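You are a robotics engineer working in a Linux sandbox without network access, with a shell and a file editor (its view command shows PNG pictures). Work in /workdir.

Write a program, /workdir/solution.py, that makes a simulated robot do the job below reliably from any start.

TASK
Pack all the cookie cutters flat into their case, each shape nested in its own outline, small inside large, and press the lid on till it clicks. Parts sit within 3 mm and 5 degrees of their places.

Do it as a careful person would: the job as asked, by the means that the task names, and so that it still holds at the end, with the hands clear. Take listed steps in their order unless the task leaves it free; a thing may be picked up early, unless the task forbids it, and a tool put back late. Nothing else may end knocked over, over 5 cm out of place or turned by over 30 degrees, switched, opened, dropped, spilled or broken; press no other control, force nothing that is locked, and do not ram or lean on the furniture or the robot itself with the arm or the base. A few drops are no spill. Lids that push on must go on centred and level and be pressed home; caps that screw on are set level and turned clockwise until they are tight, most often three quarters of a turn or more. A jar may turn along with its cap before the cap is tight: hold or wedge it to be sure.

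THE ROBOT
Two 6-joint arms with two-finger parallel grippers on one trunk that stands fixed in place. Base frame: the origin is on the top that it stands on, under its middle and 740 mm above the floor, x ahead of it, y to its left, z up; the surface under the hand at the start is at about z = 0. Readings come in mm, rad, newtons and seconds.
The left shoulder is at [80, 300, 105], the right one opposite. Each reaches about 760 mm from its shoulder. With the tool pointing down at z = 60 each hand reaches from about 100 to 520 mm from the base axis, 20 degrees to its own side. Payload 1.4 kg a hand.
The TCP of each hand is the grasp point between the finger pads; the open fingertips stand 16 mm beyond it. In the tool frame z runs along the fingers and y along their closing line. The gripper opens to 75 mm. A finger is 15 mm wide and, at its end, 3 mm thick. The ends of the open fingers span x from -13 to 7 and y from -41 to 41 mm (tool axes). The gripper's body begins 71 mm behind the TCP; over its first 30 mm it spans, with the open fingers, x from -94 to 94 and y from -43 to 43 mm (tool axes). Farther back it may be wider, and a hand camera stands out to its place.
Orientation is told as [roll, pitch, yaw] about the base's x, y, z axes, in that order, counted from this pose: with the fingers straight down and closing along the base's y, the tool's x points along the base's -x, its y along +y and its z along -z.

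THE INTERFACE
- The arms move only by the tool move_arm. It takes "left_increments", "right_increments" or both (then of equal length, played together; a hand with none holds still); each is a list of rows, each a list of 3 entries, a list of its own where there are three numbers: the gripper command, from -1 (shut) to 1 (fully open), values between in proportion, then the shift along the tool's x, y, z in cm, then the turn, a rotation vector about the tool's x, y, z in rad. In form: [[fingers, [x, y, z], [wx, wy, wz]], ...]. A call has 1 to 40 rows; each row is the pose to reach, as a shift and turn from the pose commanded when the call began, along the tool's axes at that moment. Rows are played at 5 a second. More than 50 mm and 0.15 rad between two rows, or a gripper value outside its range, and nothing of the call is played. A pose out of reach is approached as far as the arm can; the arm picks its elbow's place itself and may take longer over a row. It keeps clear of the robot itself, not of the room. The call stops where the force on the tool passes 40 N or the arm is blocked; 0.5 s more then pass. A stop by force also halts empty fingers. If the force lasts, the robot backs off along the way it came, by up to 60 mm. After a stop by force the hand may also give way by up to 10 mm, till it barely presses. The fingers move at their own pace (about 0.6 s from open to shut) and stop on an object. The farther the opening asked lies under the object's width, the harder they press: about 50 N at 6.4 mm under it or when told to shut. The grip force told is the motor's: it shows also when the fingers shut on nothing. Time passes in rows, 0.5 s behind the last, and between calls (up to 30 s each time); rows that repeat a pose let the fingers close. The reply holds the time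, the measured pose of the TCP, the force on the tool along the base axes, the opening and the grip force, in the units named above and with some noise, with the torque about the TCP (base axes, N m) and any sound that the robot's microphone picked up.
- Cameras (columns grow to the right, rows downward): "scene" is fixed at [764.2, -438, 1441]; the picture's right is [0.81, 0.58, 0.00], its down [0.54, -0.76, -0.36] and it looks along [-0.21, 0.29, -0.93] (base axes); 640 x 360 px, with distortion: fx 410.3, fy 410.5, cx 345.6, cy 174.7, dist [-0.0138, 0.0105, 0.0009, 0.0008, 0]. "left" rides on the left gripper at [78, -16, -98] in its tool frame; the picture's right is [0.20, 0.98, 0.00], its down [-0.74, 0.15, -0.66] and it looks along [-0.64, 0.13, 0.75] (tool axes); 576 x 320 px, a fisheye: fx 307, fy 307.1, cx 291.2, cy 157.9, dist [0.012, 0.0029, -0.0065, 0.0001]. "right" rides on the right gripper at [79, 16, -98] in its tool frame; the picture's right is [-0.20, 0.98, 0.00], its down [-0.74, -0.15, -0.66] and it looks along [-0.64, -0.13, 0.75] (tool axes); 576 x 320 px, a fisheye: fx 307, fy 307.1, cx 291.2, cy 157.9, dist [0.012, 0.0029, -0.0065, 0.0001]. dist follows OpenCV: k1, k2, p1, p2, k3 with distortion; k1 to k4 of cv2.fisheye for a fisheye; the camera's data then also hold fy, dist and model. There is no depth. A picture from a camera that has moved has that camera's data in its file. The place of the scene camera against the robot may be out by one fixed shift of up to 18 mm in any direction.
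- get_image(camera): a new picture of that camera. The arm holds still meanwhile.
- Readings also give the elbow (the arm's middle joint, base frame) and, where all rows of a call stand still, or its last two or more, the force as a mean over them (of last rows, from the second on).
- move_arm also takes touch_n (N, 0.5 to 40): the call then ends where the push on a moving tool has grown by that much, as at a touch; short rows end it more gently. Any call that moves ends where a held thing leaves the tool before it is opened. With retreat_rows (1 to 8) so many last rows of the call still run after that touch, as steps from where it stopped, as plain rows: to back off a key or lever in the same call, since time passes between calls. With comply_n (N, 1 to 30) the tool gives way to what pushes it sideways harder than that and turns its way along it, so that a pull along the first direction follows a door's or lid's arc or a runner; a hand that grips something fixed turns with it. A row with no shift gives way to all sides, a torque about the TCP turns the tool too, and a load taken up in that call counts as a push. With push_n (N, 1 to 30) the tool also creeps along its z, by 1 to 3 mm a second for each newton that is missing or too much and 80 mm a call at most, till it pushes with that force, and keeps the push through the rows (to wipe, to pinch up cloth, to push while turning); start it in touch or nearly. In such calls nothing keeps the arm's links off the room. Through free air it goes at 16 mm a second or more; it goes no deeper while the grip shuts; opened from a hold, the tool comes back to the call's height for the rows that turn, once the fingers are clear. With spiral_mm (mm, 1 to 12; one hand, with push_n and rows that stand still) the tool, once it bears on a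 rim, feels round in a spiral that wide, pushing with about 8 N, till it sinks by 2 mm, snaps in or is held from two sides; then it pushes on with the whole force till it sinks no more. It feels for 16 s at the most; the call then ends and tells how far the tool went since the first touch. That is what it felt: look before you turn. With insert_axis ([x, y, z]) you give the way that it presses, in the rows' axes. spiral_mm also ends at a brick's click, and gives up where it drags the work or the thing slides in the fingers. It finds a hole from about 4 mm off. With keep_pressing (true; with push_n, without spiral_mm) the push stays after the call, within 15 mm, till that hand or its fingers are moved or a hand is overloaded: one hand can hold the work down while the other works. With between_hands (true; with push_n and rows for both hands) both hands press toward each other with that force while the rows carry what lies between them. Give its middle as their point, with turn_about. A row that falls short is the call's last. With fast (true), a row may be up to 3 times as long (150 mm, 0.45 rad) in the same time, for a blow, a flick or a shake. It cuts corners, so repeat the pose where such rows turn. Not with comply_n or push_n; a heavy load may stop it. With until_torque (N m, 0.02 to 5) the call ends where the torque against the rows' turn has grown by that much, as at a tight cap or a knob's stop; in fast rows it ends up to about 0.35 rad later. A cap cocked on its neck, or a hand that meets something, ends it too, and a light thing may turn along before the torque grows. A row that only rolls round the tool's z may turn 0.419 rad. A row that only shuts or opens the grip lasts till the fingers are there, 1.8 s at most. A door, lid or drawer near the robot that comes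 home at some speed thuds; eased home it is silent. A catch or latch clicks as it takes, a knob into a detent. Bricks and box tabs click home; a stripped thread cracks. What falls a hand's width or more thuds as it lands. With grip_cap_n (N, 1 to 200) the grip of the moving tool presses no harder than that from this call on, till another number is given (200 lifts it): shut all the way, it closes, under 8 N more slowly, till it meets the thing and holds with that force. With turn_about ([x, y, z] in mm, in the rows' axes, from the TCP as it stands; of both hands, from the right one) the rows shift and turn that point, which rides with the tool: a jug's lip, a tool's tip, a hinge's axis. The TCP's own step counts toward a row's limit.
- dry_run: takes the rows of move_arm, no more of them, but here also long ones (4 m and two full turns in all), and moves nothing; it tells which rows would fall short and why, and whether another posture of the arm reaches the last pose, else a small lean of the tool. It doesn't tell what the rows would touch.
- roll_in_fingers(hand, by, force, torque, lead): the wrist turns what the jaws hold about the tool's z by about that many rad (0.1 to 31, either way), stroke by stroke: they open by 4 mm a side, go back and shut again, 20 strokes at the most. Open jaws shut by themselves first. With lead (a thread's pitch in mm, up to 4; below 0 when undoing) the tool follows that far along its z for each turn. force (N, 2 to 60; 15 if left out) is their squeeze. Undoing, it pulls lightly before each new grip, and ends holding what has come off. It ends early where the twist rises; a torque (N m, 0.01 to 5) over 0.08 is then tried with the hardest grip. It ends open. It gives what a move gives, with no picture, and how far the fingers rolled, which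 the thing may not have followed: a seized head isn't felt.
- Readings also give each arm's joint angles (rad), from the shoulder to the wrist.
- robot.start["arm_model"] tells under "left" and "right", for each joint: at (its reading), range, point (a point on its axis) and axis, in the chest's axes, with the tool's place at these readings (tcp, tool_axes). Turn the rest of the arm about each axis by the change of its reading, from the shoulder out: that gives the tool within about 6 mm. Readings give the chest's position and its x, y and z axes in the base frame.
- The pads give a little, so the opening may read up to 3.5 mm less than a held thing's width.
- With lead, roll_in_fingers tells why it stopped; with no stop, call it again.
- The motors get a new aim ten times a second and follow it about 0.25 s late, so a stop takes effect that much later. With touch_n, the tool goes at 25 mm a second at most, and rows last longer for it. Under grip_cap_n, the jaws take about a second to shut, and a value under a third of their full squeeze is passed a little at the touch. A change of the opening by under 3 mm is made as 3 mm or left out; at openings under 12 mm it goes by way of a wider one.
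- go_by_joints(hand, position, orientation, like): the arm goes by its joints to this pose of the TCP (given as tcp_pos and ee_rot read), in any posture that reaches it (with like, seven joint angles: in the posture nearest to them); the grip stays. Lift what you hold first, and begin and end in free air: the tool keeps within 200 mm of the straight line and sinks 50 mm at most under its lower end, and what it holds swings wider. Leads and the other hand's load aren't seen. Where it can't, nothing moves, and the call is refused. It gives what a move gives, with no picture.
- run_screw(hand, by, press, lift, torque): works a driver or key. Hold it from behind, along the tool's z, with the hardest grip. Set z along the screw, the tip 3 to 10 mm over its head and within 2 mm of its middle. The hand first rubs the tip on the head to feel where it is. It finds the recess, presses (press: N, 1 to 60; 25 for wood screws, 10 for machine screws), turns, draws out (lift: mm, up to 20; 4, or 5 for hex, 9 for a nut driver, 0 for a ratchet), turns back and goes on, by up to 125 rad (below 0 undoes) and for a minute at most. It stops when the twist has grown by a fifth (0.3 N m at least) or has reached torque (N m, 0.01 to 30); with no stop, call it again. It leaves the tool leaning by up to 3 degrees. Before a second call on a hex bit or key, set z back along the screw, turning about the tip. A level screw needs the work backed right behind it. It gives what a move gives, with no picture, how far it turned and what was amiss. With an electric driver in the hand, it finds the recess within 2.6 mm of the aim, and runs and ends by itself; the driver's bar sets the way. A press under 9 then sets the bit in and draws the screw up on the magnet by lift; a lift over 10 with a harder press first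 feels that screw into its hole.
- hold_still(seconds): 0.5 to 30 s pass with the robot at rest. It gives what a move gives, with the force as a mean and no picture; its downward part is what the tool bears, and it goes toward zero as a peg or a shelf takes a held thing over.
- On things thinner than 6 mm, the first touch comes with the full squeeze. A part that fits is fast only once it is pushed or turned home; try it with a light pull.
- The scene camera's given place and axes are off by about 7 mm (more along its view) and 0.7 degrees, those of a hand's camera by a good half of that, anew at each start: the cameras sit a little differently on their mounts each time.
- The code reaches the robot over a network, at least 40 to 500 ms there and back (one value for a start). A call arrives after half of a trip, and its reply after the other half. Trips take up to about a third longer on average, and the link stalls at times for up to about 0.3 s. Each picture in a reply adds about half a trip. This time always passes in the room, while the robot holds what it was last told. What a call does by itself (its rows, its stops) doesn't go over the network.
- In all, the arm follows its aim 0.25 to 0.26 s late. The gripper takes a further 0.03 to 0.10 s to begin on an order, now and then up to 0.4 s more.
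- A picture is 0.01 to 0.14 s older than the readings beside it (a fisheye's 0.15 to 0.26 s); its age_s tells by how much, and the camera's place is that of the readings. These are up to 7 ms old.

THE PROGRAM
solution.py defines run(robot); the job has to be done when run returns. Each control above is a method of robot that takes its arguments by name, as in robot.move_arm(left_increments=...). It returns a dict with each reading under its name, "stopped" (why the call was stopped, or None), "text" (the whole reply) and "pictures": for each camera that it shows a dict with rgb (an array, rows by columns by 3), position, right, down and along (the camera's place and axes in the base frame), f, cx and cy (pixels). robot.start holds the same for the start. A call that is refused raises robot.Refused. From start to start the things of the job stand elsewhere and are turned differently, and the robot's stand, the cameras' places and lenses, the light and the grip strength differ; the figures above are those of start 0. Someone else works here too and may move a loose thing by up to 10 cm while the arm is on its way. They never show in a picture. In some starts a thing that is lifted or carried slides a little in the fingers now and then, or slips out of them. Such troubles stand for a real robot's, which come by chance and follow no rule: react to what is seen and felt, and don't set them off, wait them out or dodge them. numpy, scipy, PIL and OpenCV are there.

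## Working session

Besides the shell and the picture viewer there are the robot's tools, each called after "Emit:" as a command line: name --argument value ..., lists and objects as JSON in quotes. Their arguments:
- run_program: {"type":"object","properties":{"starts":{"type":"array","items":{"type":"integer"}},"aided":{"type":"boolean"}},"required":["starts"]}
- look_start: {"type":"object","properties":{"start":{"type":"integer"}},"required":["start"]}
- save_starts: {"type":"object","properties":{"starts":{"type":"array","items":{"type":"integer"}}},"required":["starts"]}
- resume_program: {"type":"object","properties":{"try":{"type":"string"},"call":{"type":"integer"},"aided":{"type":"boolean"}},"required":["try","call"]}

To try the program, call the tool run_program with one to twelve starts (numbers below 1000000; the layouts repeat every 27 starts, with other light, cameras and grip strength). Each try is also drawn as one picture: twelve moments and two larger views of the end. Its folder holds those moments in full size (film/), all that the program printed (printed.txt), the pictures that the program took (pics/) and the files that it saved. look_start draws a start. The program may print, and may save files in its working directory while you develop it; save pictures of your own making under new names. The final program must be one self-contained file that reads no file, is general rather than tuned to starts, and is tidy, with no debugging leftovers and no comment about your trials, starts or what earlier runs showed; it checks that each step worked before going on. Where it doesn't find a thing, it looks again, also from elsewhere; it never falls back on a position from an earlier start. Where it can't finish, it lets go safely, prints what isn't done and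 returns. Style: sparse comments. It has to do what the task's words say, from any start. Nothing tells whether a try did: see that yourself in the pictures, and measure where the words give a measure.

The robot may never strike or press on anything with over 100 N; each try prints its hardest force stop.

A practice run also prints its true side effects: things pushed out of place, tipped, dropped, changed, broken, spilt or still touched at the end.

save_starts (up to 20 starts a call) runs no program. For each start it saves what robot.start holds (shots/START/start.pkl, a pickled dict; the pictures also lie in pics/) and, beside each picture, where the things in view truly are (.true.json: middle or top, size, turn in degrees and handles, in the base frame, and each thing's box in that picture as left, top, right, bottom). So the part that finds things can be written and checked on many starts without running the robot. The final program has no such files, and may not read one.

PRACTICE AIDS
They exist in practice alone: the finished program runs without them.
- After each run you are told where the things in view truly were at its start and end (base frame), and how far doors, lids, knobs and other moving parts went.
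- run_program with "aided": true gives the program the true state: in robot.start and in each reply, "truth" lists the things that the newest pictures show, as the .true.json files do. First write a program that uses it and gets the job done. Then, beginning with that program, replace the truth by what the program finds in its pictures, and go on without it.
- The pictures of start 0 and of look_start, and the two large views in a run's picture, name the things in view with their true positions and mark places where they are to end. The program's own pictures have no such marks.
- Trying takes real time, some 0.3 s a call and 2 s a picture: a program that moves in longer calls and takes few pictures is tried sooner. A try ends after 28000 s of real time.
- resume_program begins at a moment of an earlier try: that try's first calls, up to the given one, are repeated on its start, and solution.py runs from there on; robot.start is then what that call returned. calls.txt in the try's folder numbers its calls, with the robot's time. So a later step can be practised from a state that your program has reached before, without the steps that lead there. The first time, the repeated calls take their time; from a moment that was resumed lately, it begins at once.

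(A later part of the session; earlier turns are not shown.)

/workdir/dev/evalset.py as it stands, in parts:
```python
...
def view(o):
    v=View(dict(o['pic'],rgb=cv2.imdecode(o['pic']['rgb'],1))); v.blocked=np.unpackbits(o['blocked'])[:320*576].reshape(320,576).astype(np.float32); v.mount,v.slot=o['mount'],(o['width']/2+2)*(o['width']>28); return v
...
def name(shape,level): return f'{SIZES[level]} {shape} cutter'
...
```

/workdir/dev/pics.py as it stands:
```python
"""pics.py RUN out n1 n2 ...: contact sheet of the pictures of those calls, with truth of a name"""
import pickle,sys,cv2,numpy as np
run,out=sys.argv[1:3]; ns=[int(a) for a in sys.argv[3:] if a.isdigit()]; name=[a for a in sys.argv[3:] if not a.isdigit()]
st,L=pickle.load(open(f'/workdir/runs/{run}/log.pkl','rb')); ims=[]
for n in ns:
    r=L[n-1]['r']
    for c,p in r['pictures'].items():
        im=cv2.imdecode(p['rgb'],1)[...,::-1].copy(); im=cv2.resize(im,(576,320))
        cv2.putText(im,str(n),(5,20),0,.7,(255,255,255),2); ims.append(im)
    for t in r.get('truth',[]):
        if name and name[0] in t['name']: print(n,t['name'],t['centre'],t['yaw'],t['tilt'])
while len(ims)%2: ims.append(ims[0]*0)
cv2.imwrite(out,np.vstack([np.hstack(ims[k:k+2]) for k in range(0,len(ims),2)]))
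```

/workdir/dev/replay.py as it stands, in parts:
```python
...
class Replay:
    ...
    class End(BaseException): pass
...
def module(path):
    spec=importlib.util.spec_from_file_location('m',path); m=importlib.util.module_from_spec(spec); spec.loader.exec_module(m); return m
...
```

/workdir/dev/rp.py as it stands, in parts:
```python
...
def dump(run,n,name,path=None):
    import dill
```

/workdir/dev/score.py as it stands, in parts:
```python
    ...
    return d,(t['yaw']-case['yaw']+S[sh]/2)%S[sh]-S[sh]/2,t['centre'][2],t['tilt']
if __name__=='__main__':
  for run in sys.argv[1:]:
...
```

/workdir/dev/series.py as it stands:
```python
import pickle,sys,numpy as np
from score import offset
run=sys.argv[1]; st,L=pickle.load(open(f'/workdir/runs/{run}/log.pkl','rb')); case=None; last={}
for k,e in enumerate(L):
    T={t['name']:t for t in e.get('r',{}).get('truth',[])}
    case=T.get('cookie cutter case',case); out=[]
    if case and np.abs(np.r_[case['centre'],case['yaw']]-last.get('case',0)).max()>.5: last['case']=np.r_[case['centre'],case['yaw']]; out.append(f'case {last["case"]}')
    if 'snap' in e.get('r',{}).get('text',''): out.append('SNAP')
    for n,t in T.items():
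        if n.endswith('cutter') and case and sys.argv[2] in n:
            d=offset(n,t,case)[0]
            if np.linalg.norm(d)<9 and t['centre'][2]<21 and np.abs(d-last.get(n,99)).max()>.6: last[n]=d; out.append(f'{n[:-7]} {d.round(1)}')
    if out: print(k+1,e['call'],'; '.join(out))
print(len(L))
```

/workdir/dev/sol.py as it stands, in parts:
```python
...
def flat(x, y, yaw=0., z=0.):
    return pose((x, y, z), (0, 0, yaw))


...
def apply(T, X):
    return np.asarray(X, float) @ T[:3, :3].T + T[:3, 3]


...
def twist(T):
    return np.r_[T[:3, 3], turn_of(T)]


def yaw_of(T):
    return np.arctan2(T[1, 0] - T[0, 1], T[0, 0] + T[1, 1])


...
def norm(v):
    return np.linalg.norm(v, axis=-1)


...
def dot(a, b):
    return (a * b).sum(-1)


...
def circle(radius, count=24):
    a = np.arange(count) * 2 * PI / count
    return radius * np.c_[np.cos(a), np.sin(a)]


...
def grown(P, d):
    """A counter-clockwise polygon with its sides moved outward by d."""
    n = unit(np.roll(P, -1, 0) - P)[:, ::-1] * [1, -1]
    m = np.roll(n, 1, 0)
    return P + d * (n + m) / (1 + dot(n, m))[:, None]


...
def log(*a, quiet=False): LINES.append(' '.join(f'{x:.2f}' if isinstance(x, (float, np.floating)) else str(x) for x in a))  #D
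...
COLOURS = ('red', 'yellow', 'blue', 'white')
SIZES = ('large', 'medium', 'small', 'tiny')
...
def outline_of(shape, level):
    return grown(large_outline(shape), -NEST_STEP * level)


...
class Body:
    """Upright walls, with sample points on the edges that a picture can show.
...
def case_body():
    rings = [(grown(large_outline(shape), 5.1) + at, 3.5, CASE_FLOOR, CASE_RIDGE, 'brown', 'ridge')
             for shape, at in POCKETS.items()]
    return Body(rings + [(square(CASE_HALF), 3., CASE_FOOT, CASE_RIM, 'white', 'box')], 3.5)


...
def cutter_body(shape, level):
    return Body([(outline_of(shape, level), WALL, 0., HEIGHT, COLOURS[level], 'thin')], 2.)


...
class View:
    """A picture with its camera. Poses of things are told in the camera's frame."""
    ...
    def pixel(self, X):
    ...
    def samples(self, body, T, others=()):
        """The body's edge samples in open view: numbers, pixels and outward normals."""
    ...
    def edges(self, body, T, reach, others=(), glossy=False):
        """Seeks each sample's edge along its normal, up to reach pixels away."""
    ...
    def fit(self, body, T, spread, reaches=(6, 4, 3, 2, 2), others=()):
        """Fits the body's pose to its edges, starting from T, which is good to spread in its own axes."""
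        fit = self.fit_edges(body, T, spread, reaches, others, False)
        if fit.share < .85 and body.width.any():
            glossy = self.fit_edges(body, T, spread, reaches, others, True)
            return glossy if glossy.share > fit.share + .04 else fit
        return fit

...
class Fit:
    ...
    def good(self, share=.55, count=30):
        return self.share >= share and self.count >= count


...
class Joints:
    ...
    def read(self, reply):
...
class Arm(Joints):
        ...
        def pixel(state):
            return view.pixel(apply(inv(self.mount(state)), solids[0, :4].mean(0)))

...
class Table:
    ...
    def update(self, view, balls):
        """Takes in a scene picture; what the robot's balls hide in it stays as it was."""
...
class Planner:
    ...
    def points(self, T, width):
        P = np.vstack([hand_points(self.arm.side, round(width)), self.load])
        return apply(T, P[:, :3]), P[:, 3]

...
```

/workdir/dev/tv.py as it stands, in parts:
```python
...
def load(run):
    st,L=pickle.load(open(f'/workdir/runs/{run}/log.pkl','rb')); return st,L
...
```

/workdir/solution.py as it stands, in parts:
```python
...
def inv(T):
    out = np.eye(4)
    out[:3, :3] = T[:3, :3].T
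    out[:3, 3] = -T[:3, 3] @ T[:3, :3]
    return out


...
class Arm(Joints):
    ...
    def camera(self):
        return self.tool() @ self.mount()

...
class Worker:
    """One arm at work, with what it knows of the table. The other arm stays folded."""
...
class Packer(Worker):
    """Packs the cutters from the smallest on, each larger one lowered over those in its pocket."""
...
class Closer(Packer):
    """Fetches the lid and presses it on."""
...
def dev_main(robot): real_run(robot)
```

```bash
cd /workdir && n=$(grep -n "take large round" runs/042_start102/log.txt | sed -n 2p | cut -d: -f1); grep -n "TROUBLE\|take large round" runs/042_start102/log.txt | head -30 | cut -c1-120; sed -n "$n,+175p" runs/042_start102/log.txt | grep -v "^follow\|^tip \|^case\|^nudge" | sed 's/  */ /g' | cut -c1-150; python3 dev/series.py 042_start102 round | tail -22
```

```text
1012:TROUBLE the fingers did not get down beside the large square cutter
1033:TROUBLE the fingers did not get down beside the large square cutter
1054:TROUBLE the fingers did not get down beside the large square cutter
1076:TROUBLE the fingers did not get down beside the large square cutter
1101:TROUBLE the fingers did not get down beside the large square cutter
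1247:take large round cutter 60.40 59.20 [ 0.5 -0.1  0.5]
1274:take large round cutter 60.40 59.00 [-1.   0.7 -0.8]
1476:TROUBLE the large round cutter is not on its seat
1493:take large round cutter 60.40 58.80 [ 0.  -1.  -1.1]
1503:TROUBLE the medium round cutter does not show in its pocket
1517:TROUBLE the medium round cutter does not show in its pocket
1562:TROUBLE the medium round cutter does not show in its pocket
1606:TROUBLE the fingers missed the medium round cutter
1624:TROUBLE the fingers missed the medium round cutter
1642:TROUBLE the fingers missed the medium round cutter
1662:TROUBLE the fingers missed the medium round cutter
1682:TROUBLE the fingers missed the medium round cutter
1702:TROUBLE the fingers missed the medium round cutter
1721:TROUBLE the fingers missed the medium round cutter
1741:TROUBLE the fingers missed the medium round cutter
1753:TROUBLE the medium round cutter is not where it was
1777:TROUBLE the fingers missed the medium round cutter
take large round cutter 60.40 59.00 [-1. 0.7 -0.8]
#745 right
held 0.93 137 [ 1.1 -0.1 1.4 -5. -5.5 11.4]
#749 right
held 0.84 125 [-0.3 0. 0.4 1.7 6.6 7.1]
 nest 1 True 0.80 0.46 55 [-0.1 0.5 -0.6 -3.5 4.3 74. ]
line up 21.00 14.63 [-0.6 2.8 8.6 -4.3 20.2 -0.2] 6.57
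#752 right
held 0.90 132 [-0. -0. 0.1 -0.7 2.1 71.2]
 nest 1 False 0.47 0.39 27 [-0.3 0.7 -0.4 -1.1 0.7 15.3]
line up 21.00 5.66 [-0.2 -0. -0. -1.4 9.6 -0.1] 0.45
#758 right
held 0.85 105 [ 0.1 -0. 0.1 -4.5 -11.5 9.4]
 nest 1 False 0.18 0.28 11 [ 0.4 -0.5 -0.3 -1.5 1.3 59.1]
passed 22.00 [-0.5 0. 18.3 4. -0.6 -9.3]
SHEPHERD tiny round cutter [0.6 1.8]
#759 right
held 0.86 106 [-0. 0. 0. 0.8 -0.8 4.4]
line up 6.00 12.52 [ 2. 1.6 6.4 -4.3 8.7 -0. ] 5.52
#764 right
held 0.83 94 [ 2.7 -0.5 0.3 -43.8 -190.8 25.6]
line up 6.00 5.95 [ 2.8 -0.3 -0.1 -45.4 -153.2 0.5] 6.92
#769 right
held 0.82 97 [ 0.1 0. -0.1 1.9 -2.6 -9.4]
line up 6.00 6.76 [ -0.4 -0.3 0.7 -32.8 -141.2 0.3] 4.24
#774 right
held 0.83 95 [ 0. 0.1 -0.1 10.3 -3.5 -23.2]
line up 6.00 3.96 [ 0.8 0.2 -0.6 -19.2 -146.6 0.2] 4.51
#777 right
held 0.85 99 [ 0. -0.1 -0. -3.9 3. -28.3]
line up 6.00 4.45 [ -0.2 -0.2 -0.1 -18.8 -137. 0.2] 3.99
#780 right
held 0.85 100 [ 0. 0. -0. 1.6 -2.2 3.9]
line up 6.00 4.18 [ -0.2 -0.1 -0.3 -17.9 -141.3 0.2] 4.09
#783 right
held 0.85 98 [-0. 0. 0. 0.3 0.4 -2.9]
line up 6.00 4.23 [ -0. -0. -0.3 -17.5 -142.3 0.2] 4.10
#784 right
held 0.85 97 [ 0. 0. -0. 0. -0.8 -1.5]
line up 4.00 6.38 [ -4. -1.2 0.4 -17.5 -134.5 0.3] 8.51
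#787 right
steady 0.77 0.89
line up 4.00 5.20 [ -0.5 0. -0. -18.8 -156.6 0.3] 4.61
#790 right
held 0.84 92 [-0. -0.1 -0.1 1.5 6.6 12.5]
line up 4.00 5.38 [ -0.4 -0. -0. -18. -145.5 0.3] 4.24
#792 right
held 0.82 90 [-0. 0. 0. 0.1 0.4 -0.9]
line up 4.00 5.24 [ -0.3 -0. -0. -18.3 -147.9 0.3] 4.30
#793 right
held 0.81 90 [ 0. -0. -0. -0.6 -0.3 -0.3]
line up 4.00 5.20 [ -0.3 -0. -0. -18.4 -148.4 0.3] 4.30
#794 right
held 0.84 92 [-0. 0. 0.1 1.6 1.3 1.6]
line up 4.00 5.16 [ -0.3 0.1 -0. -17.9 -149.6 0.3] 4.34
#796 right
held 0.82 90 [-0. -0. 0. -1.8 0.7 -1.6]
line up 4.00 5.33 [ -0.4 -0. -0. -19.2 -146.3 0.3] 4.28
#797 right
held 0.86 95 [ 0. -0. -0. -0.6 -0. 8.5]
line up 4.00 5.35 [ -0.4 -0. -0. -20.8 -145. 0.3] 4.25
#798 right
held 0.82 90 [ 0. 0. 0. 3.2 -1.1 -10.7]
line up 4.00 5.31 [ -0.4 0. -0. -16.1 -147.3 0.3] 4.29
#804 right
held 0.85 87 [ 1.6 -0.2 -0.1 -10.8 -98.3 -3.3]
passed 5.00 [ 0.6 0.3 6.9 -13.3 -150.1 3.5]
#807 right
held 0.85 80 [-0. -0.1 0. -4.2 1.9 -2. ]
line up 4.00 4.52 [ 1.3 -0.2 -0. -27.9 -234.5 0.4] 7.14
#812 right
held 0.90 95 [ 0. 0.1 0. 2.8 -1. -4.1]
line up 4.00 3.66 [ -0.1 -0. -0.9 -26.9 -225.9 0.4] 6.51
#813 right
held 0.90 94 [ 0. -0. -0. 0.5 -0.5 -2.1]
line up 4.00 3.51 [ -0. -0. -1. -26.2 -228.3 0.4] 6.58
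#817 right
held 0.91 95 [-0. 0.1 0.1 2.8 0. -1.4]
line up 4.00 3.86 [ -0.2 0.3 -0.7 -17.9 -225.6 0.4] 6.50
#819 right
held 0.89 93 [-0. -0. 0. -2.4 0.3 3.5]
line up 4.00 3.85 [ -0.2 0. -0.7 -20.9 -225.7 0.4] 6.49
#820 right
held 0.90 94 [-0. -0. 0. -1.3 0.5 -1.5]
line up 4.00 3.85 [ -0.2 0. -0.7 -21.9 -225.4 0.4] 6.49
#822 right
held 0.91 95 [ 0. 0. -0.1 1.9 -2.1 -10. ]
line up 4.00 3.82 [ -0.2 0. -0.7 -17.8 -227.4 0.4] 6.53
#823 right
held 0.90 94 [ 0. -0. -0. -1.5 -0.4 -3.4]
line up 4.00 3.72 [ -0.1 0. -0.8 -18.6 -228.7 0.4] 6.57
#824 right
held 0.91 96 [ -0. 0. 0. 0.6 0.8 -14.2]
line up 4.00 3.70 [ -0.1 0. -0.8 -15. -228.6 0.4] 6.56
LOW trouble [ 1.1 0.3 7.7 0. -0.2 0.1]
#828 right
CHECK large round cutter 0.62 0.56 [-2.9 -1.6] [ -0.3 1.1 6. 47.2 -38.9]
 inner [1.3 0. 0.1 0. nan nan 3.3 0. ]
#832 right
391 move_arm small round [0.5 1.9]
393 move_arm medium round [0.5 0.5]
760 move_arm medium round [1.2 1.2]
761 move_arm medium round [0.5 0.5]
765 move_arm medium round [-1.  -2.4]; small round [ 0.5 -1. ]; tiny round [0.5 0.5]
771 move_arm small round [-0.3 -1.7]
775 move_arm medium round [-1.  -3.8]; small round [-1.  -2.4]; tiny round [-1. -1.]
785 move_arm medium round [1.2 1.2]; small round [0.5 0.5]
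786 move_arm medium round [0.5 0.5]
805 move_arm medium round [0.5 1.9]
808 move_arm medium round [-0.3  1.2]
811 move_arm medium round [-1.   0.5]
815 move_arm medium round [-0.3 -0.3]
816 move_arm medium round [-1.   0.5]
818 move_arm medium round [-0.3 -0.3]
853 move_arm small round [1.2 2.6]; tiny round [1.2 1.2]
856 move_arm small round [-3.8 -3.8]; tiny round [-2.4 -2.4]
861 move_arm tiny round [-3.1 -3.1]
863 dry_run small round [-4.5 -4.5]
864 move_arm small round [-1. -1.]; tiny round [-1.7 -1.7]
868 move_arm small round [-8.   1.9]
1049
```

```bash
cd /workdir && n=$(grep -n "^#758 " runs/042_start102/log.txt | head -1 | cut -d: -f1); sed -n "$n,+22p" runs/042_start102/log.txt | sed 's/  */ /g' | cut -c1-170; cat > dev/tr.py <<'E'
"""tr.py RUN a b name...: truth per call"""
import pickle,sys,numpy as np
st,L=pickle.load(open(f'/workdir/runs/{sys.argv[1]}/log.pkl','rb'))
for i in range(int(sys.argv[2])-1,int(sys.argv[3])):
    r=L[i].get('r',{})
    if L[i]['call']=='dry_run': continue
    t=[x for x in r.get('truth',[]) if any(n in x['name'] for n in sys.argv[4:])]
    side='right' if 'right' in str(L[i]['kw'])[:30] else 'left'
    print(i+1,L[i]['call'][:4],r.get(side+'_tcp_pos',''),r.get(side+'_force',''),r.get(side+'_finger_gap',''),r.get('stopped') or '',' '.join(f"{x['name'][:2]}{x['name'].split()[1][:2]}{[int(v) for v in x['centre']]}t{x.get('tilt')}" for x in t))
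E
python3 dev/tr.py 042_start102 752 776 "large round" "medium round" "small round"; python3 dev/pics.py 042_start102 /tmp/a.png 758 764 774 828
```

```text
#758 right
case 0.72 174 [ -1. -0.8 0.6 -18.7 16.1 -0. ]
held 0.85 105 [ 0.1 -0. 0.1 -4.5 -11.5 9.4]
 nest 1 False 0.18 0.28 11 [ 0.4 -0.5 -0.3 -1.5 1.3 59.1]
passed 22.00 [-0.5 0. 18.3 4. -0.6 -9.3]
SHEPHERD tiny round cutter [0.6 1.8]
#759 right
case 0.73 178 [ -0.7 -0.6 0.5 -14.7 12.4 -0.1]
held 0.86 106 [-0. 0. 0. 0.8 -0.8 4.4]
line up 6.00 12.52 [ 2. 1.6 6.4 -4.3 8.7 -0. ] 5.52
nudge [ 0. 22.3 0. 0. 0. -29.8] [ 2.6 12. 0.1 -1.8 -5.6 -28.4] [ 0. 25.5 0. 0. 0. 15.7]
nudge [ 0. 8.4 0. 1.8 0. -26.5] [ -1.9 1.6 -2. 5.1 -3.6 -24.7] [ 0. 30.5 0. 29.6 0. 17.1]
nudge [ 0. 8.3 0. -1.8 0. -18.8] [ -1.5 2.8 0.1 -0. -1.7 -21.1] [ 0. 35.5 0. 14.5 0. 18.9]
nudge [ 0. 5.6 0. -2.2 0. -4.6] [ 0.9 9.7 -0.4 -3.6 -0.5 -5.4] [ 0. 39.7 0. 16.9 0. 16.6]
#764 right
case 0.72 182 [-0.4 -0.5 0.1 -6.4 12.9 -0.1]
held 0.83 94 [ 2.7 -0.5 0.3 -43.8 -190.8 25.6]
line up 6.00 5.95 [ 2.8 -0.3 -0.1 -45.4 -153.2 0.5] 6.92
nudge [ 0. 5.3 0. 8.5 -9.5 -31.7] [ 1. 13.6 -0.2 5.3 -10.1 -30.7] [ 0. 36.5 0. 25.3 11. 15.8]
nudge [ 0. -8. 0. 3.5 0. -4. ] [ -0. -12.3 0.3 9. 0.2 -5.6] [ 0. 35.7 0. 29.6 0. 16.7]
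nudge [ 0. 0. 0. -4.5 0. 0. ] [-0.1 0.2 -0.6 -2.1 0.1 0. ] [ 0. 0. 0. 15. 0. 0.]
nudge [ 0. 0. 0. -1.7 0. 2.8] [-1.4 -0. 0. 0. -0.2 0.3] [ 0. 0. 0. 18.3 0. 13.9]
#769 right
752 get_     laro[375, -197, 48]t0 mero[375, -198, 19]t0 smro[376, -197, 19]t0
753 move [372.5, -195.4, 55.8] [2.1, 1.0, -0.4] 59.0  laro[374, -197, 43]t0 mero[375, -198, 19]t0 smro[376, -197, 19]t0
754 move [372.2, -195.9, 53.8] [-0.5, 0.3, 1.2] 59.0  laro[374, -197, 41]t0 mero[375, -198, 19]t1 smro[376, -197, 19]t0
755 move [371.9, -195.7, 53.7] [-3.1, -1.1, 0.1] 59.0  laro[374, -197, 41]t0 mero[375, -198, 19]t1 smro[376, -197, 19]t0
756 move [372.0, -195.7, 53.7] [-0.6, -0.2, 1.1] 59.0  laro[374, -197, 41]t0 mero[375, -198, 19]t1 smro[376, -197, 19]t0
757 move [372.0, -195.9, 53.7] [-1.5, 0.0, 0.5] 59.0  laro[374, -197, 41]t0 mero[375, -198, 19]t1 smro[376, -197, 19]t0
758 get_     laro[374, -197, 41]t0 mero[375, -198, 19]t1 smro[376, -197, 19]t0
759 get_     laro[374, -197, 41]t0 mero[375, -198, 19]t1 smro[376, -197, 19]t0
760 move [371.2, -195.4, 50.0] [-0.4, 0.2, 2.4] 59.0  laro[374, -198, 38]t7 mero[376, -198, 20]t2 smro[376, -197, 19]t0
761 move [370.5, -196.8, 50.2] [-1.9, 0.3, 0.6] 59.0  laro[373, -198, 38]t7 mero[375, -198, 19]t0 smro[376, -197, 19]t0
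762 move [370.5, -197.9, 49.3] [-3.8, -1.0, 1.3] 59.0  laro[373, -199, 37]t8 mero[375, -198, 19]t1 smro[376, -197, 19]t0
763 move [370.8, -197.6, 46.2] [0.8, 0.4, 0.3] 59.0  laro[373, -199, 34]t10 mero[375, -198, 19]t0 smro[376, -197, 19]t0
764 get_     laro[373, -199, 34]t10 mero[375, -198, 19]t0 smro[376, -197, 19]t0
765 move [368.4, -197.7, 42.5] [-0.5, 0.3, -0.8] 59.0  laro[371, -199, 30]t9 mero[372, -199, 19]t0 smro[374, -199, 19]t0
766 move [366.9, -198.4, 46.6] [-2.1, -0.9, -1.0] 59.0  laro[370, -200, 34]t9 mero[372, -199, 19]t0 smro[374, -199, 19]t0
767 move [367.7, -198.2, 46.6] [-0.3, 0.3, -0.3] 59.0  laro[370, -200, 34]t9 mero[372, -199, 19]t0 smro[374, -199, 19]t0
768 move [367.8, -198.5, 46.6] [-1.6, 0.1, -0.7] 59.0  laro[370, -200, 34]t9 mero[372, -199, 19]t0 smro[374, -199, 19]t0
769 get_     laro[370, -200, 34]t9 mero[372, -199, 19]t0 smro[374, -199, 19]t0
770 go_b [367.9, -198.2, 46.7] [0.2, -0.4, -0.2] 59.0  laro[370, -200, 34]t9 mero[372, -199, 19]t0 smro[374, -199, 19]t0
771 move [367.1, -197.3, 44.2] [0.3, 0.4, 0.2] 59.0  laro[370, -199, 32]t9 mero[372, -199, 19]t0 smro[373, -199, 19]t0
772 move [367.9, -197.0, 43.8] [-1.8, -1.3, -0.8] 59.0  laro[371, -199, 31]t9 mero[372, -199, 19]t0 smro[373, -199, 19]t0
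773 move [368.0, -197.3, 43.8] [-0.4, -0.1, -0.6] 59.0  laro[371, -199, 31]t9 mero[372, -199, 19]t0 smro[373, -199, 19]t0
774 get_     laro[371, -199, 31]t9 mero[372, -199, 19]t0 smro[373, -199, 19]t0
775 move [365.8, -198.4, 44.1] [-1.4, 0.0, -1.0] 59.0  laro[369, -200, 32]t8 mero[371, -200, 19]t0 smro[372, -199, 19]t0
776 move [367.5, -198.2, 44.0] [1.7, -0.1, 0.9] 59.0  laro[370, -200, 32]t9 mero[371, -200, 19]t0 smro[372, -199, 19]t0
```

View /tmp/a.png

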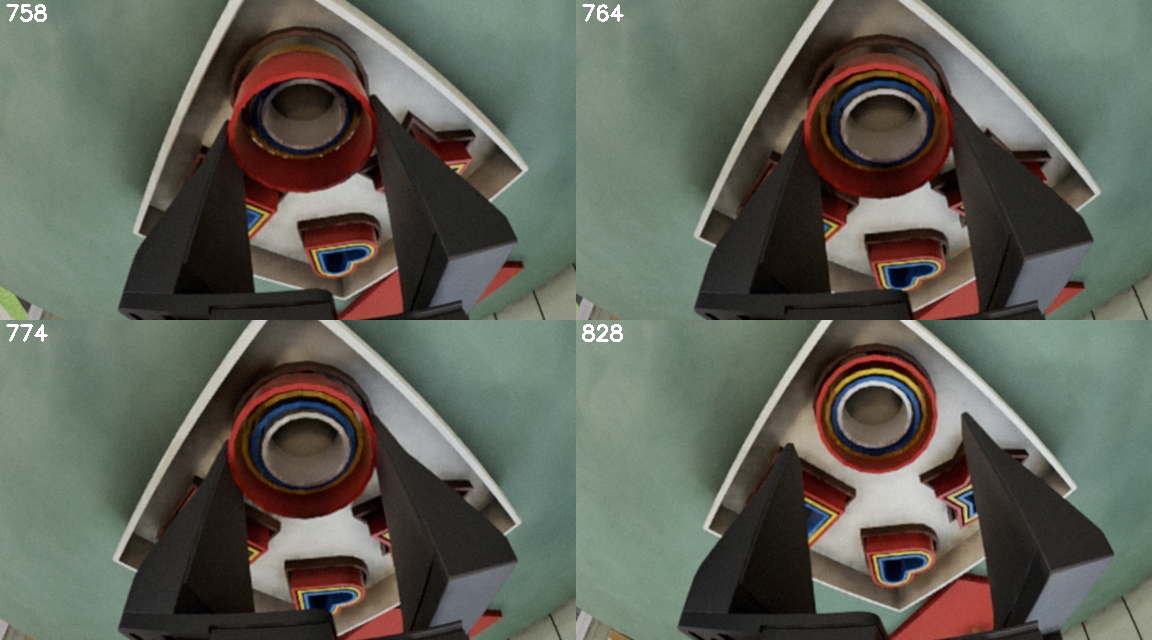

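```bash
cd /workdir && cat > dev/t94.py <<'E'
import re,sys,pickle,numpy as np
np.set_printoptions(precision=1,suppress=True,linewidth=200)
def nums(s): return [float(x) for x in re.findall(r'-?\d+\.?\d*',s)]
ALL={}
for run in sys.argv[1:]:
    st,L=pickle.load(open(f'/workdir/runs/{run}/log.pkl','rb'))
    T=open(f'/workdir/runs/{run}/log.txt').read().split('\n'); name=''; per={}; k=0
    for l in T:
        if l.startswith('take'): name=' '.join(l.split()[1:3]); k+=1
        if l.startswith('#'): n=int(l.split()[0][1:])
        if l.startswith('line up'):
            v=nums(l); t=[x for x in L[n-1]['r'].get('truth',[]) if x['name'].startswith(name)]
            if t and v[0]==21: per.setdefault((k,name),[]).append(v[0]+v[1]-(t[0]['centre'][2]-19))
    print(run[4:],' '.join(f"{nm[:2]}{nm.split()[1][:2]}{np.mean(e[-2:]):+.1f}" for (k,nm),e in per.items()))
    for (k,nm),e in per.items(): ALL.setdefault(nm,[]).append(np.mean(e[-2:]))
for nm,e in sorted(ALL.items()): print(nm,len(e),np.mean(e).round(2),np.std(e).round(2))
E
python3 dev/t94.py $(ls runs | grep '^04[12]_')
```

```text
start36 smro-2.8 mero-2.9 mesq+0.3 mehe-0.8 mest-0.2 laro-3.6 lasq-0.1 last-2.1 lahe-0.8
start40 smro-0.8 mero-0.5 mesq+0.6 mest-1.7 mehe-0.1 lahe-0.6 laro-1.6 last+0.4 lasq+0.1
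start43 smro-1.3 mest-1.8 mesq+0.4 mero-0.1 mehe-0.4 last-1.5 lasq+0.5 laro-1.9 lahe+0.0
start45 smro-0.8 mest-1.5 mehe-0.2 mesq+0.4 mero-0.2 lahe-1.1 laro-2.1 last-0.1 lasq-0.1
start46 smro-1.0 mero-0.6 mesq+0.4 mehe-0.9 mest-0.3 lahe-0.5 lasq+0.5 last+0.1 laro-2.4
start47 smro-1.1 mest-0.1 mero-0.3 mehe-0.7 mesq-0.2 last-0.0 lahe-0.0 lasq-0.2 laro-2.2 laro-0.3 laro-0.7
start50 smro-0.9 mesq+0.6 mest+0.0 mehe-0.1 mero-1.1 laro-2.9 last-1.6 lasq+0.2 lahe-0.3
start52 smro-1.0 mero-2.4 mesq+0.9 mehe-0.6 mest-1.7 lasq+0.1 laro-2.5 lahe-0.6 last-0.0
start59 smro-1.1 mehe-0.8 mest+0.0 mero-1.8 mesq+0.2 last+0.1 laro-2.1 lahe-0.8 lasq+0.3
start60 smro-0.3 mest+0.0 mero-0.2 mehe-0.3 mesq-0.2 last-0.1 lahe-0.7 lasq-0.0 laro-0.1
start69 smro-0.5 mero-0.6 mesq+0.5 mest+0.2 mehe-0.3 lasq+0.3 laro-0.3 laro-1.1 lahe-0.7 mehe-0.8 lahe-0.3 lahe-0.8 mehe-0.3 lahe-0.3 last-2.4
start75 smro-0.6 mehe-0.2 mesq+0.4 mero-0.3 mest-1.5 lahe-0.7 last-1.4 lasq+0.1 laro-1.7
start102 smro-1.1 mehe-0.4 mesq+0.4 mero-0.4 mest-1.8 lahe-0.8 last-2.0 lasq+0.1 laro-2.4
start105 smro-0.5 mero-1.3 mest+0.1 mehe-0.7 mesq-0.4 lasq-1.1 laro-0.9 laro-0.3 lahe-0.6
start108 smro-0.8 mest-1.8 mehe+0.1 mero-0.2 mesq+1.1 lahe-0.5 last-1.5 laro-0.4 lasq+0.2
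start110 smro-1.1 mesq+0.2 mehe+0.1 mero-1.9 mest-1.8 lahe-1.8 last-1.2 lasq+0.3 laro-2.6
start111 smro-0.9 mest-2.1 mehe-1.0 mesq+1.3 mero-0.2 lasq-0.0 lahe-1.0 last-2.1 laro-2.1 lasq+0.3 lasq+0.2
start116 smro-0.6 mest-1.1 mehe-0.0 mesq+0.3 mero-0.9 lahe-1.9 lahe-0.6 last+0.2 lasq+0.3 laro-2.1
start119 smro-0.9 mehe-0.9 mero+0.3 mest-0.1 mesq+0.7 laro-2.0 last-1.8 lahe-1.0 lasq+0.1
start120 smro-0.7 mest-1.9 mehe-0.1 mesq+0.7 mero-0.5 last-1.8 lahe-0.1 lasq-0.3 laro-2.5
start125 smro-0.7 mest-1.8 mesq+0.8 mehe-0.2 mero-0.5 lasq-0.2 lahe-1.1 laro-1.7 last-1.9
start134 smro-0.5 mest-1.3 mesq+1.1 mero-0.6 mehe-0.5 lasq+0.1 lahe-0.3 last+0.1 laro-1.0
start60 smro-1.3 mest-1.5 mero-0.1 mehe-0.4 mesq+0.1 last+0.2 lahe-0.4 lasq+0.3 laro-0.3
start69 smro-0.6 mero-0.4 mesq+0.7 mest-0.0 mehe-0.1 lasq-0.5 laro-0.5 lahe-0.7 last-1.7
large heart 28 -0.67 0.43
large round 28 -1.58 0.94
large square 26 0.06 0.32
large star 23 -0.96 0.96
medium heart 26 -0.41 0.33
medium round 24 -0.74 0.77
medium square 24 0.47 0.41
medium star 24 -0.99 0.83
small round 24 -0.91 0.47
```

```bash
cd /workdir && cat > dev/t95.py <<'E'
import re,sys,numpy as np
def nums(s): return [float(x) for x in re.findall(r'-?\d+\.?\d*',s)]
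A={};B={}
for run in sys.argv[1:]:
    T=open(f'/workdir/runs/{run}/log.txt').read().split('\n'); first=False
    for l in T:
        if l.startswith('passed'): first=True
        if l.startswith('CHECK'):
            v=nums(l); nm=' '.join(l.split()[1:3])
            if v[1]>.7 and abs(v[6])<4: (A if first else B).setdefault(nm,[]).append(v[6:9])
            first=False
for nm in sorted(A): print(nm,len(A[nm]),np.mean(A[nm],0).round(1),np.std(A[nm],0).round(1),'|',*((len(B[nm]),np.mean(B[nm],0).round(1),np.std(B[nm],0).round(1)) if nm in B else ()))
E
python3 dev/t95.py $(ls runs | grep '^04[12]_'); cat dev/replay.py | head -50
```

```text
large heart 21 [ -0.6 -10.5  11.6] [ 1.  32.2 25.4] | 26 [-0.4  4.4  5.6] [ 0.8 13.7 15.8]
large round 14 [ -1.4 -12.7   4. ] [ 0.5 20.5 13.6] | 33 [-0.9 -7.8  7.5] [ 0.7 17.  17.8]
large square 26 [ 0.4 -9.6  2.1] [ 0.8 19.6 17.6] | 31 [-0.4 -9.6 -8.7] [ 1.1 17.3 25.7]
large star 18 [-0.9  0.   2.7] [ 0.9 15.2 16. ] | 23 [ 0.2 -1.4  4. ] [ 0.5 13.  19.3]
medium heart 27 [-0.8  0.4  2.4] [ 0.4 10.1  5.1] | 2 [-0.9 -0.2  2.9] [0.1 5.2 2.3]
medium round 24 [-1.2 -6.2  9.2] [0.5 7.2 5.6] | 1 [ -1.8 -17.5  -1.6] [0. 0. 0.]
medium square 24 [ 0.6 -2.7 -0.9] [ 0.3 17.6 15.6] |
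medium star 24 [-1.3 -4.4  4.2] [0.6 6.2 7.3] |
small heart 25 [-1.5  2.8  0. ] [0.3 9.9 4.1] |
small round 22 [-1.5  7.  11.3] [ 0.7 15.7 20.7] | 3 [-1.2 -1.7 -0.3] [0.2 2.1 1.5]
small square 24 [ 0.   1.1 -0.7] [0.4 5.  3.3] |
small star 24 [-2.  -3.8  6.2] [0.6 8.4 9.3] | 1 [ -1.3 -12.6  -0.2] [0. 0. 0.]
tiny round 22 [-1.4  0.2  2.4] [0.4 5.9 8.2] |
"""python3 replay.py RUN [solution]: replays a run's replies through the present code"""
import sys,pickle,cv2,numpy as np,importlib.util
class Replay:
    replay=True
    class Refused(Exception): pass
    class End(BaseException): pass
    def __init__(s,run,until=None): s.start,s.L=pickle.load(open(f'/workdir/runs/{run}/log.pkl','rb')); s.k=0; s.until=until or len(s.L)
    def __getattr__(s,name):
        def f(**kw):
            if s.k>=s.until: raise s.End()
            e=s.L[s.k]; s.k+=1
            if e['call']!=name: print('DIVERGED at',s.k,e['call'],name); raise s.End()
            if 'refused' in e: raise s.Refused(e['refused'])
            return unpack(e['r'])
        return f
def unpack(r):
    r=dict(r)
    if 'pictures' in r: r['pictures']={c:dict(p,rgb=cv2.imdecode(p['rgb'],1)) for c,p in r['pictures'].items()}
    return r
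def module(path):
    spec=importlib.util.spec_from_file_location('m',path); m=importlib.util.module_from_spec(spec); spec.loader.exec_module(m); return m
def until(run,n,path=None):
    """state of the program just after call n"""
    m=module(path or f'/workdir/runs/{run}/solution.py'); R=Replay(run,n); keep=[]
    init=m.Worker.__init__
    def spy(self,robot): keep.append(self); init(self,robot)
    m.Worker.__init__=spy
    look=m.Arm.look; views=[]
    def l(self):
        v=look(self); v.cam=self.camera(); v.n=R.k; views.append(v); return v
    m.Arm.look=l
    try: m.dev_main(R)
    except R.End: pass
    except m.Trouble as e: print('trouble',e)
    return m,keep[0],views
```

```bash
cd /workdir && cat > dev/dump_held.py <<'E'
"""dump_held.py RUN: replays and saves the views of held cutters over the case"""
import sys,pickle,time,numpy as np,cv2
from replay import *
run=sys.argv[1]; m=module(f'/workdir/runs/{run}/solution.py'); R=Replay(run); out=[]
def pack(view):
    d=dict(view.__dict__); d['rgb']=view.rgb.astype(np.uint8); d['blocked']=view.blocked.astype(np.uint8); return d
def base(self,view,case):
    return dict(run=run,n=R.k,view=pack(view),case=case,truth=R.L[R.k-1]['r'].get('truth'),nests={s:[(c.level,c.place.copy()) for c in n] for s,n in self.table.nests.items()},cam=self.arm.camera())
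sh=m.Worker.see_held; seen={}
def see_held(self,view,case=None,known=True):
    before=self.sight; sh(self,view,case,known)
    if case is not None and self.held.shape!='lid':
        z=(m.inv(case)@self.sight)[2,3]-8; key=(self.held.shape,self.held.level,z>30,z>23)
        if key not in seen:
            seen[key]=1; out.append(dict(base(self,view,case),kind='held',shape=self.held.shape,level=self.held.level,before=before,sight=self.sight,z=z))
m.Worker.see_held=see_held
mn=m.Packer.measure_nest
def measure_nest(self,view,case,nest):
    off=mn(self,view,case,nest); out.append(dict(base(self,view,case),kind='nest',shape=nest[-1].shape,level=nest[-1].level)); return off
m.Packer.measure_nest=measure_nest
def close(self): raise R.End()
m.Closer.close=close
t=time.time()
try: m.dev_main(R)
except R.End: pass
pickle.dump(out,open(f'/workdir/dev/held/{run}.pkl','wb')); print(run,len(out),R.k,round(time.time()-t))
E
mkdir -p dev/held && cd dev && (time (echo 042_start120 042_start125 042_start110 041_start36 | tr ' ' '\n' | OMP_NUM_THREADS=1 xargs -P2 -n1 python3 dump_held.py 2>&1 | grep -v Trying)) 2>&1 | tail
```

```text
042_start125 53 687 45
042_start120 57 687 47
042_start110 56 706 45
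041_start36 54 711 50

real	1m38.220s
user	3m5.786s
sys	0m0.941s
```

```bash
cd /workdir/dev && (echo 042_start102 042_start108 042_start134 042_start60 042_start69 041_start50 041_start52 041_start40 042_start116 042_start119 | tr ' ' '\n' | OMP_NUM_THREADS=1 xargs -P2 -n1 python3 dump_held.py 2>&1 | grep -v Trying) | tail; sed -n 1,14p score.py
cat > t96.py <<'E'
import sys,glob,pickle,numpy as np,cv2
from replay import module
np.set_printoptions(precision=2,suppress=True,linewidth=200)
m=module('/workdir/dev/sol.py')
def load():
    S=[]
    for f in sorted(glob.glob('/workdir/dev/held/*.pkl')): S+=pickle.load(open(f,'rb'))
    return S
def view_of(s):
    v=m.View.__new__(m.View); v.__dict__.update(s['view']); v.rgb=v.rgb.astype(np.float32); v.blocked=v.blocked.astype(np.float32); return v
def body(shape,level,d,wall=2.): return m.Body([(m.grown(m.outline_of(shape,level),d),wall,0.,m.HEIGHT,m.COLOURS[level],'thin')],2.)
def truth_z(s):
    t=[x for x in s['truth'] if x['name'].startswith(m.SIZES[s['level']]+' '+s['shape'])]
    return t[0]['centre'][2]-19 if t else np.nan
def others(s,skip_last=False):
    o=[]
    for sh,n in s['nests'].items():
        n=n[:-1] if skip_last and sh==s['shape'] else n[-1:]
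        o+=[(m.cutter_body(sh,l),s['case']@p) for l,p in n]
    return o+[(m.case_body(),s['case'])]
def refit(s,b):
    v=view_of(s)
    if s['kind']=='held':
        f=v.fit(b,s['sight'],(4,4,4,.08,.08,.1),(4,3,2,2),others(s)); return f,(m.inv(s['case'])@f.place)[2,3]-8-truth_z(s)
    f=v.fit(b,s['case']@s['nests'][s['shape']][-1][1],(4,4,4,.1,.1,.1),(4,3,2,2),others(s,True)); return f,(m.inv(s['case'])@f.place)[2,3]-8
if __name__=='__main__':
    S=load(); print(len(S))
    for shape in m.POCKETS:
        for level in range(4):
            for kind in ('held','nest'):
                T=[s for s in S if (s['shape'],s['level'],s['kind'])==(shape,level,kind) and (kind=='nest' or s['z']>23)]
                if not T: continue
                row=[]
                for d in (0,-.3):
                    b=body(shape,level,d); r=np.array([(f.share,e) for f,e in (refit(s,b) for s in T)]); r=r[(r[:,0]>.7)&(abs(r[:,1])<6)]
                    row.append(f'{r[:,0].mean():.2f} {r[:,1].mean():+.2f}±{r[:,1].std():.2f}')
                print(shape,level,kind,len(T),' | '.join(row))
E
OMP_NUM_THREADS=1 python3 t96.py 2>&1 | grep -v Warn
```

```text
Not done, as the fingers missed the medium round cutter. Not packed: large round, medium round. The lid is not on.
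042_start102 56 1049 73
042_start134 54 661 42
042_start60 51 930 46
042_start69 52 678 36
041_start50 53 660 43
041_start52 54 661 43
041_start40 52 731 50
042_start116 58 744 52
042_start119 54 697 45
"""score.py RUN...: true offsets of the cutters (aided runs), last sight of each; bbox offsets taken out"""
import pickle,sys,numpy as np
sys.path.insert(0,'/workdir/dev')
from sol import outline_of,SIZES
P={'star':(-45,45),'heart':(45,45),'round':(-45,-45),'square':(45,-45)}; S={'star':72,'heart':360,'round':1e-9,'square':90}
def mid(sh,l):
    p=outline_of(sh,l); return (p.max(0)+p.min(0))/2
def R(a): a=np.radians(a); return np.array([[np.cos(a),-np.sin(a)],[np.sin(a),np.cos(a)]])
def offset(n,t,case):
    sh=n.split()[1]; l=SIZES.index(n.split()[0])
    d=R(-case['yaw'])@(np.array(t['centre'][:2])-case['centre'][:2])-P[sh]-R(t['yaw']-case['yaw'])@mid(sh,l)
    return d,(t['yaw']-case['yaw']+S[sh]/2)%S[sh]-S[sh]/2,t['centre'][2],t['tilt']
if __name__=='__main__':
  for run in sys.argv[1:]:
756
star 0 held 28 0.84 -1.05±0.99 | 0.82 +0.54±0.90
star 0 nest 30 0.80 -0.29±0.81 | 0.79 +1.86±0.94
star 1 held 28 0.88 -1.20±0.79 | 0.86 +0.83±0.92
star 1 nest 14 0.95 -1.46±0.74 | 0.95 +1.44±0.80
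star 2 held 14 0.85 -1.67±0.75 | 0.84 +0.95±0.89
star 2 nest 15 0.91 -1.95±0.73 | 0.90 +1.57±0.86
heart 0 held 27 0.89 -0.67±0.62 | 0.88 +0.23±0.54
heart 0 nest 31 0.83 -0.19±1.44 | 0.82 +1.05±1.06
heart 1 held 28 0.90 -0.31±0.40 | 0.90 +0.81±0.49
heart 1 nest 14 0.93 -0.83±0.36 | 0.92 +0.92±0.58
heart 2 held 14 0.88 -0.88±0.28 | 0.86 +0.69±0.42
heart 2 nest 14 0.88 -1.49±0.27 | 0.88 +0.80±0.53
round 0 held 27 0.89 -1.85±1.04 | 0.87 -0.81±1.07
round 0 nest 45 0.78 -0.91±0.69 | 0.76 +0.09±1.00
round 1 held 28 0.90 -0.85±0.90 | 0.89 +0.24±0.94
round 1 nest 19 0.96 -1.25±0.56 | 0.96 +0.24±0.58
round 2 held 27 0.85 -0.98±0.61 | 0.84 +0.35±0.62
round 2 nest 16 0.81 -1.26±0.75 | 0.80 +0.16±0.72
round 3 held 14 0.81 -0.32±0.31 | 0.81 +0.78±0.75
round 3 nest 14 0.80 -1.46±0.54 | 0.80 +0.59±0.55
square 0 held 28 0.87 -0.02±0.51 | 0.85 +1.07±0.58
square 0 nest 29 0.88 +0.22±1.04 | 0.85 +1.68±1.16
square 1 held 28 0.87 +0.59±0.33 | 0.87 +1.92±0.32
square 1 nest 14 0.98 +0.68±0.31 | 0.98 +2.56±0.29
square 2 held 14 0.90 -0.01±0.37 | 0.90 +1.46±0.50
square 2 nest 14 0.95 +0.11±0.31 | 0.95 +2.26±0.40
```

```bash
cd /workdir/dev && cat > t97.py <<'E'
from t96 import *
D={'star':-.18,'heart':-.14,'round':-.25,'square':.05}
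S=load()
shape,level=sys.argv[1],int(sys.argv[2]); ims=[]
for s in [s for s in S if (s['shape'],s['level'],s['kind'])==(shape,level,'held') and s['z']>23]:
    f,e=refit(s,body(shape,level,D[shape])); v=view_of(s); oz=[]
    for sh,n in s['nests'].items():
        if n and sh!=shape:
            g=v.fit(body(sh,n[-1][0],D[sh]),s['case']@n[-1][1],(4,4,4,.03,.03,.1),(4,3,2,2),[(m.case_body(),s['case']),(m.cutter_body(shape,level),s['sight'])])
            oz.append(f"{sh[:2]}{(m.inv(s['case'])@g.place)[2,3]-8:+.1f}" if g.good(.7) else '')
    eye=m.inv(s['case'])[:3,3]; tilt=m.twist(m.inv(s['case'])@f.place@m.flat(0,0,-m.yaw_of(m.inv(s['case'])@f.place)))[3:5]*1e3
    up=(s['cam']@s['case'])[:3,2]*1e3
    print(s['run'][4:],s['n'],f'{e:+.1f} {f.share:.2f} z{s["z"]:.0f} eye',eye.round(),'d',np.linalg.norm(f.place[:3,3]).round(1),'casetilt',up[:2].round(),*oz)
E
OMP_NUM_THREADS=1 python3 t97.py round 0;  OMP_NUM_THREADS=1 python3 t97.py star 1 | awk 'NR%2'
```

```text
start36 492 -2.5 0.83 z32 eye [-114.  -90.  163.] d 146.3 casetilt [15.  3.] st-0.1 he+0.1 
start36 497 -2.7 0.84 z27 eye [-116.  -85.  160.] d 146.2 casetilt [14.  5.] st+0.1 he+0.4 
start40 564 -0.6 0.91 z36 eye [-118.  -89.  175.] d 154.9 casetilt [ 2. -2.] st-1.2  
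start40 567 -1.0 0.91 z28 eye [-120.  -89.  165.] d 154.8 casetilt [ 2. -0.] st-0.7  
start50 413 -2.7 0.89 z33 eye [-123.  -91.  166.] d 150.6 casetilt [14.  0.] st-0.1 he+0.3 
start50 419 -1.5 0.93 z28 eye [-117.  -94.  160.] d 150.5 casetilt [11. -3.]  he+0.1 
start52 493 -1.8 0.85 z35 eye [-115.  -85.  165.] d 145.0 casetilt [9. 1.] st-0.4 he+0.1 sq+1.8
start52 497 -1.5 0.89 z29 eye [-111.  -91.  158.] d 145.0 casetilt [ 6. -1.]  he-0.2 
start102 749 -1.6 0.79 z36 eye [-108.  -88.  162.] d 140.1 casetilt [ 6. -8.]   
start102 752 -1.5 0.88 z27 eye [-107.  -89.  153.] d 140.0 casetilt [ 8. -5.]   
start108 568 +0.8 0.89 z37 eye [-131.  -28.  175.] d 155.4 casetilt [-2. -3.]   sq-0.2
start108 573 +0.8 0.91 z27 eye [-130.  -27.  164.] d 155.5 casetilt [-2. -2.]   sq-0.1
start110 643 -1.6 0.82 z37 eye [-118.  -90.  172.] d 152.3 casetilt [ 5. -2.] st-0.5  
start110 647 -2.0 0.86 z27 eye [-120.  -89.  161.] d 152.2 casetilt [9. 2.]   
start116 690 -1.9 0.83 z35 eye [-117.  -86.  168.] d 147.9 casetilt [ 7. -0.]   
start116 694 -1.5 0.91 z28 eye [-114.  -90.  159.] d 147.8 casetilt [ 7. -1.] st+0.9  sq-2.1
start119 425 -1.7 0.81 z33 eye [-115.  -95.  169.] d 150.9 casetilt [ 7. -2.]  he-0.1 
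start119 428 -0.5 0.83 z29 eye [-110.  -95.  165.] d 151.0 casetilt [ 1. -5.]  he-0.0 sq-0.8
start120 571 -1.6 0.89 z27 eye [-115.  -87.  162.] d 150.4 casetilt [10. -1.] st+2.3  
start125 588 -1.1 0.91 z34 eye [-101. -107.  171.] d 153.3 casetilt [ 5. -2.]   
start125 592 -0.8 0.88 z26 eye [-103. -102.  164.] d 153.2 casetilt [ 7. -1.]   sq-2.0
start134 615 -0.1 0.86 z33 eye [-21. -68. 187.] d 148.4 casetilt [ 6. -5.]   sq+0.6
start134 619 +0.3 0.92 z27 eye [-22. -65. 181.] d 148.1 casetilt [ 4. -3.]   
start60 892 +0.5 0.84 z35 eye [  -6. -117.  168.] d 148.7 casetilt [ 1. -2.] st-0.5 he+1.1 
start60 897 +0.5 0.94 z27 eye [  -2. -115.  160.] d 148.5 casetilt [-0. -2.] st+0.4 he+0.7 
start69 520 +0.0 0.88 z43 eye [ 11. -99. 180.] d 149.3 casetilt [ 9. 12.]  he-0.1 sq-0.6
start69 525 +0.7 0.88 z27 eye [  12. -100.  162.] d 149.3 casetilt [7. 9.] st+0.0 he-0.0 
start36 439 +0.9 0.82 z34 eye [  0.  31. 186.] d 149.5 casetilt [-1. -3.]  ro+0.8 
start40 359 -0.0 0.90 z32 eye [-87.  70. 191.] d 157.1 casetilt [-6. -3.] he-1.6 ro+0.1 
start50 290 +1.2 0.90 z40 eye [ 40.  37. 173.] d 149.8 casetilt [-3.  1.]   
start52 418 -0.1 0.82 z38 eye [-124.   67.  172.] d 147.4 casetilt [-1. -5.] he-0.3  
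start102 415 -0.4 0.87 z33 eye [-100.   93.  160.] d 141.4 casetilt [3. 4.]  ro-0.2 sq+0.3
start108 266 -0.6 0.88 z32 eye [-107.  102.  173.] d 157.8 casetilt [ 4. -6.] he-0.8 ro+1.0 sq-0.5
start110 421 -0.3 0.84 z32 eye [-105.  105.  167.] d 152.8 casetilt [-0. -0.] he-0.6 ro-0.1 sq-0.3
start116 255 +0.1 0.80 z34 eye [-125.   71.  166.] d 147.9 casetilt [-1. -2.] he-1.7  
start119 339 +1.6 0.85 z37 eye [ 21.  37. 185.] d 152.8 casetilt [ 2. -3.]  ro+0.6 
start120 235 -1.0 0.83 z37 eye [-103.   97.  165.] d 143.4 casetilt [1. 0.] he-0.6 ro+1.3 sq-1.1
start125 297 -0.7 0.89 z38 eye [-108.   98.  175.] d 153.8 casetilt [-2.  3.] he-1.2 ro+1.2 sq-0.9
start134 279 -0.0 0.97 z36 eye [-123.   72.  166.] d 144.8 casetilt [-2.  4.] he-2.0  
start60 320 -0.5 0.91 z36 eye [-44. 111. 179.] d 149.3 casetilt [8. 2.]   
start69 322 +0.8 0.89 z37 eye [-26. -34. 170.] d 148.5 casetilt [ 1. -0.] he-0.7  
```

```bash
cd /workdir/dev && cat > t98.py <<'E'
from t96 import *
S=load(); ims=[]
for run,n in [a.split(':') for a in sys.argv[1:]]:
    s=[s for s in S if s['run'].endswith(run) and s['n']==int(n)][0]; v=view_of(s); b=m.case_body()
    o=others(s)[:-1]+[(m.cutter_body(s['shape'],s['level']),s['sight'])]
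    i,uv,nn,c=v.edges(b,s['case'],3,o); k=3
    im=cv2.resize(v.rgb.astype(np.uint8)[...,::-1],None,fx=k,fy=k,interpolation=cv2.INTER_CUBIC)
    i0,uv0,_=v.samples(b,s['case'],o)
    for p in uv0: cv2.circle(im,tuple(((p+.5)*k-.5).round().astype(int)),1,(255,0,255),-1)
    pr=v.pixel(m.apply(s['case'],b.points[i])); miss=m.dot(uv-pr,nn)
    for p,q,e in zip(pr,nn,miss):
        a=(p+.5)*k-.5; cv2.line(im,tuple(a.round().astype(int)),tuple((a+q*e*k*5).round().astype(int)),(0,255,0),1)
    ims.append(im[:720,200:1600])
cv2.imwrite('/tmp/a.png',np.vstack(ims))
E
python3 t98.py start36:497 start50:413
```

```text
(no output)
```

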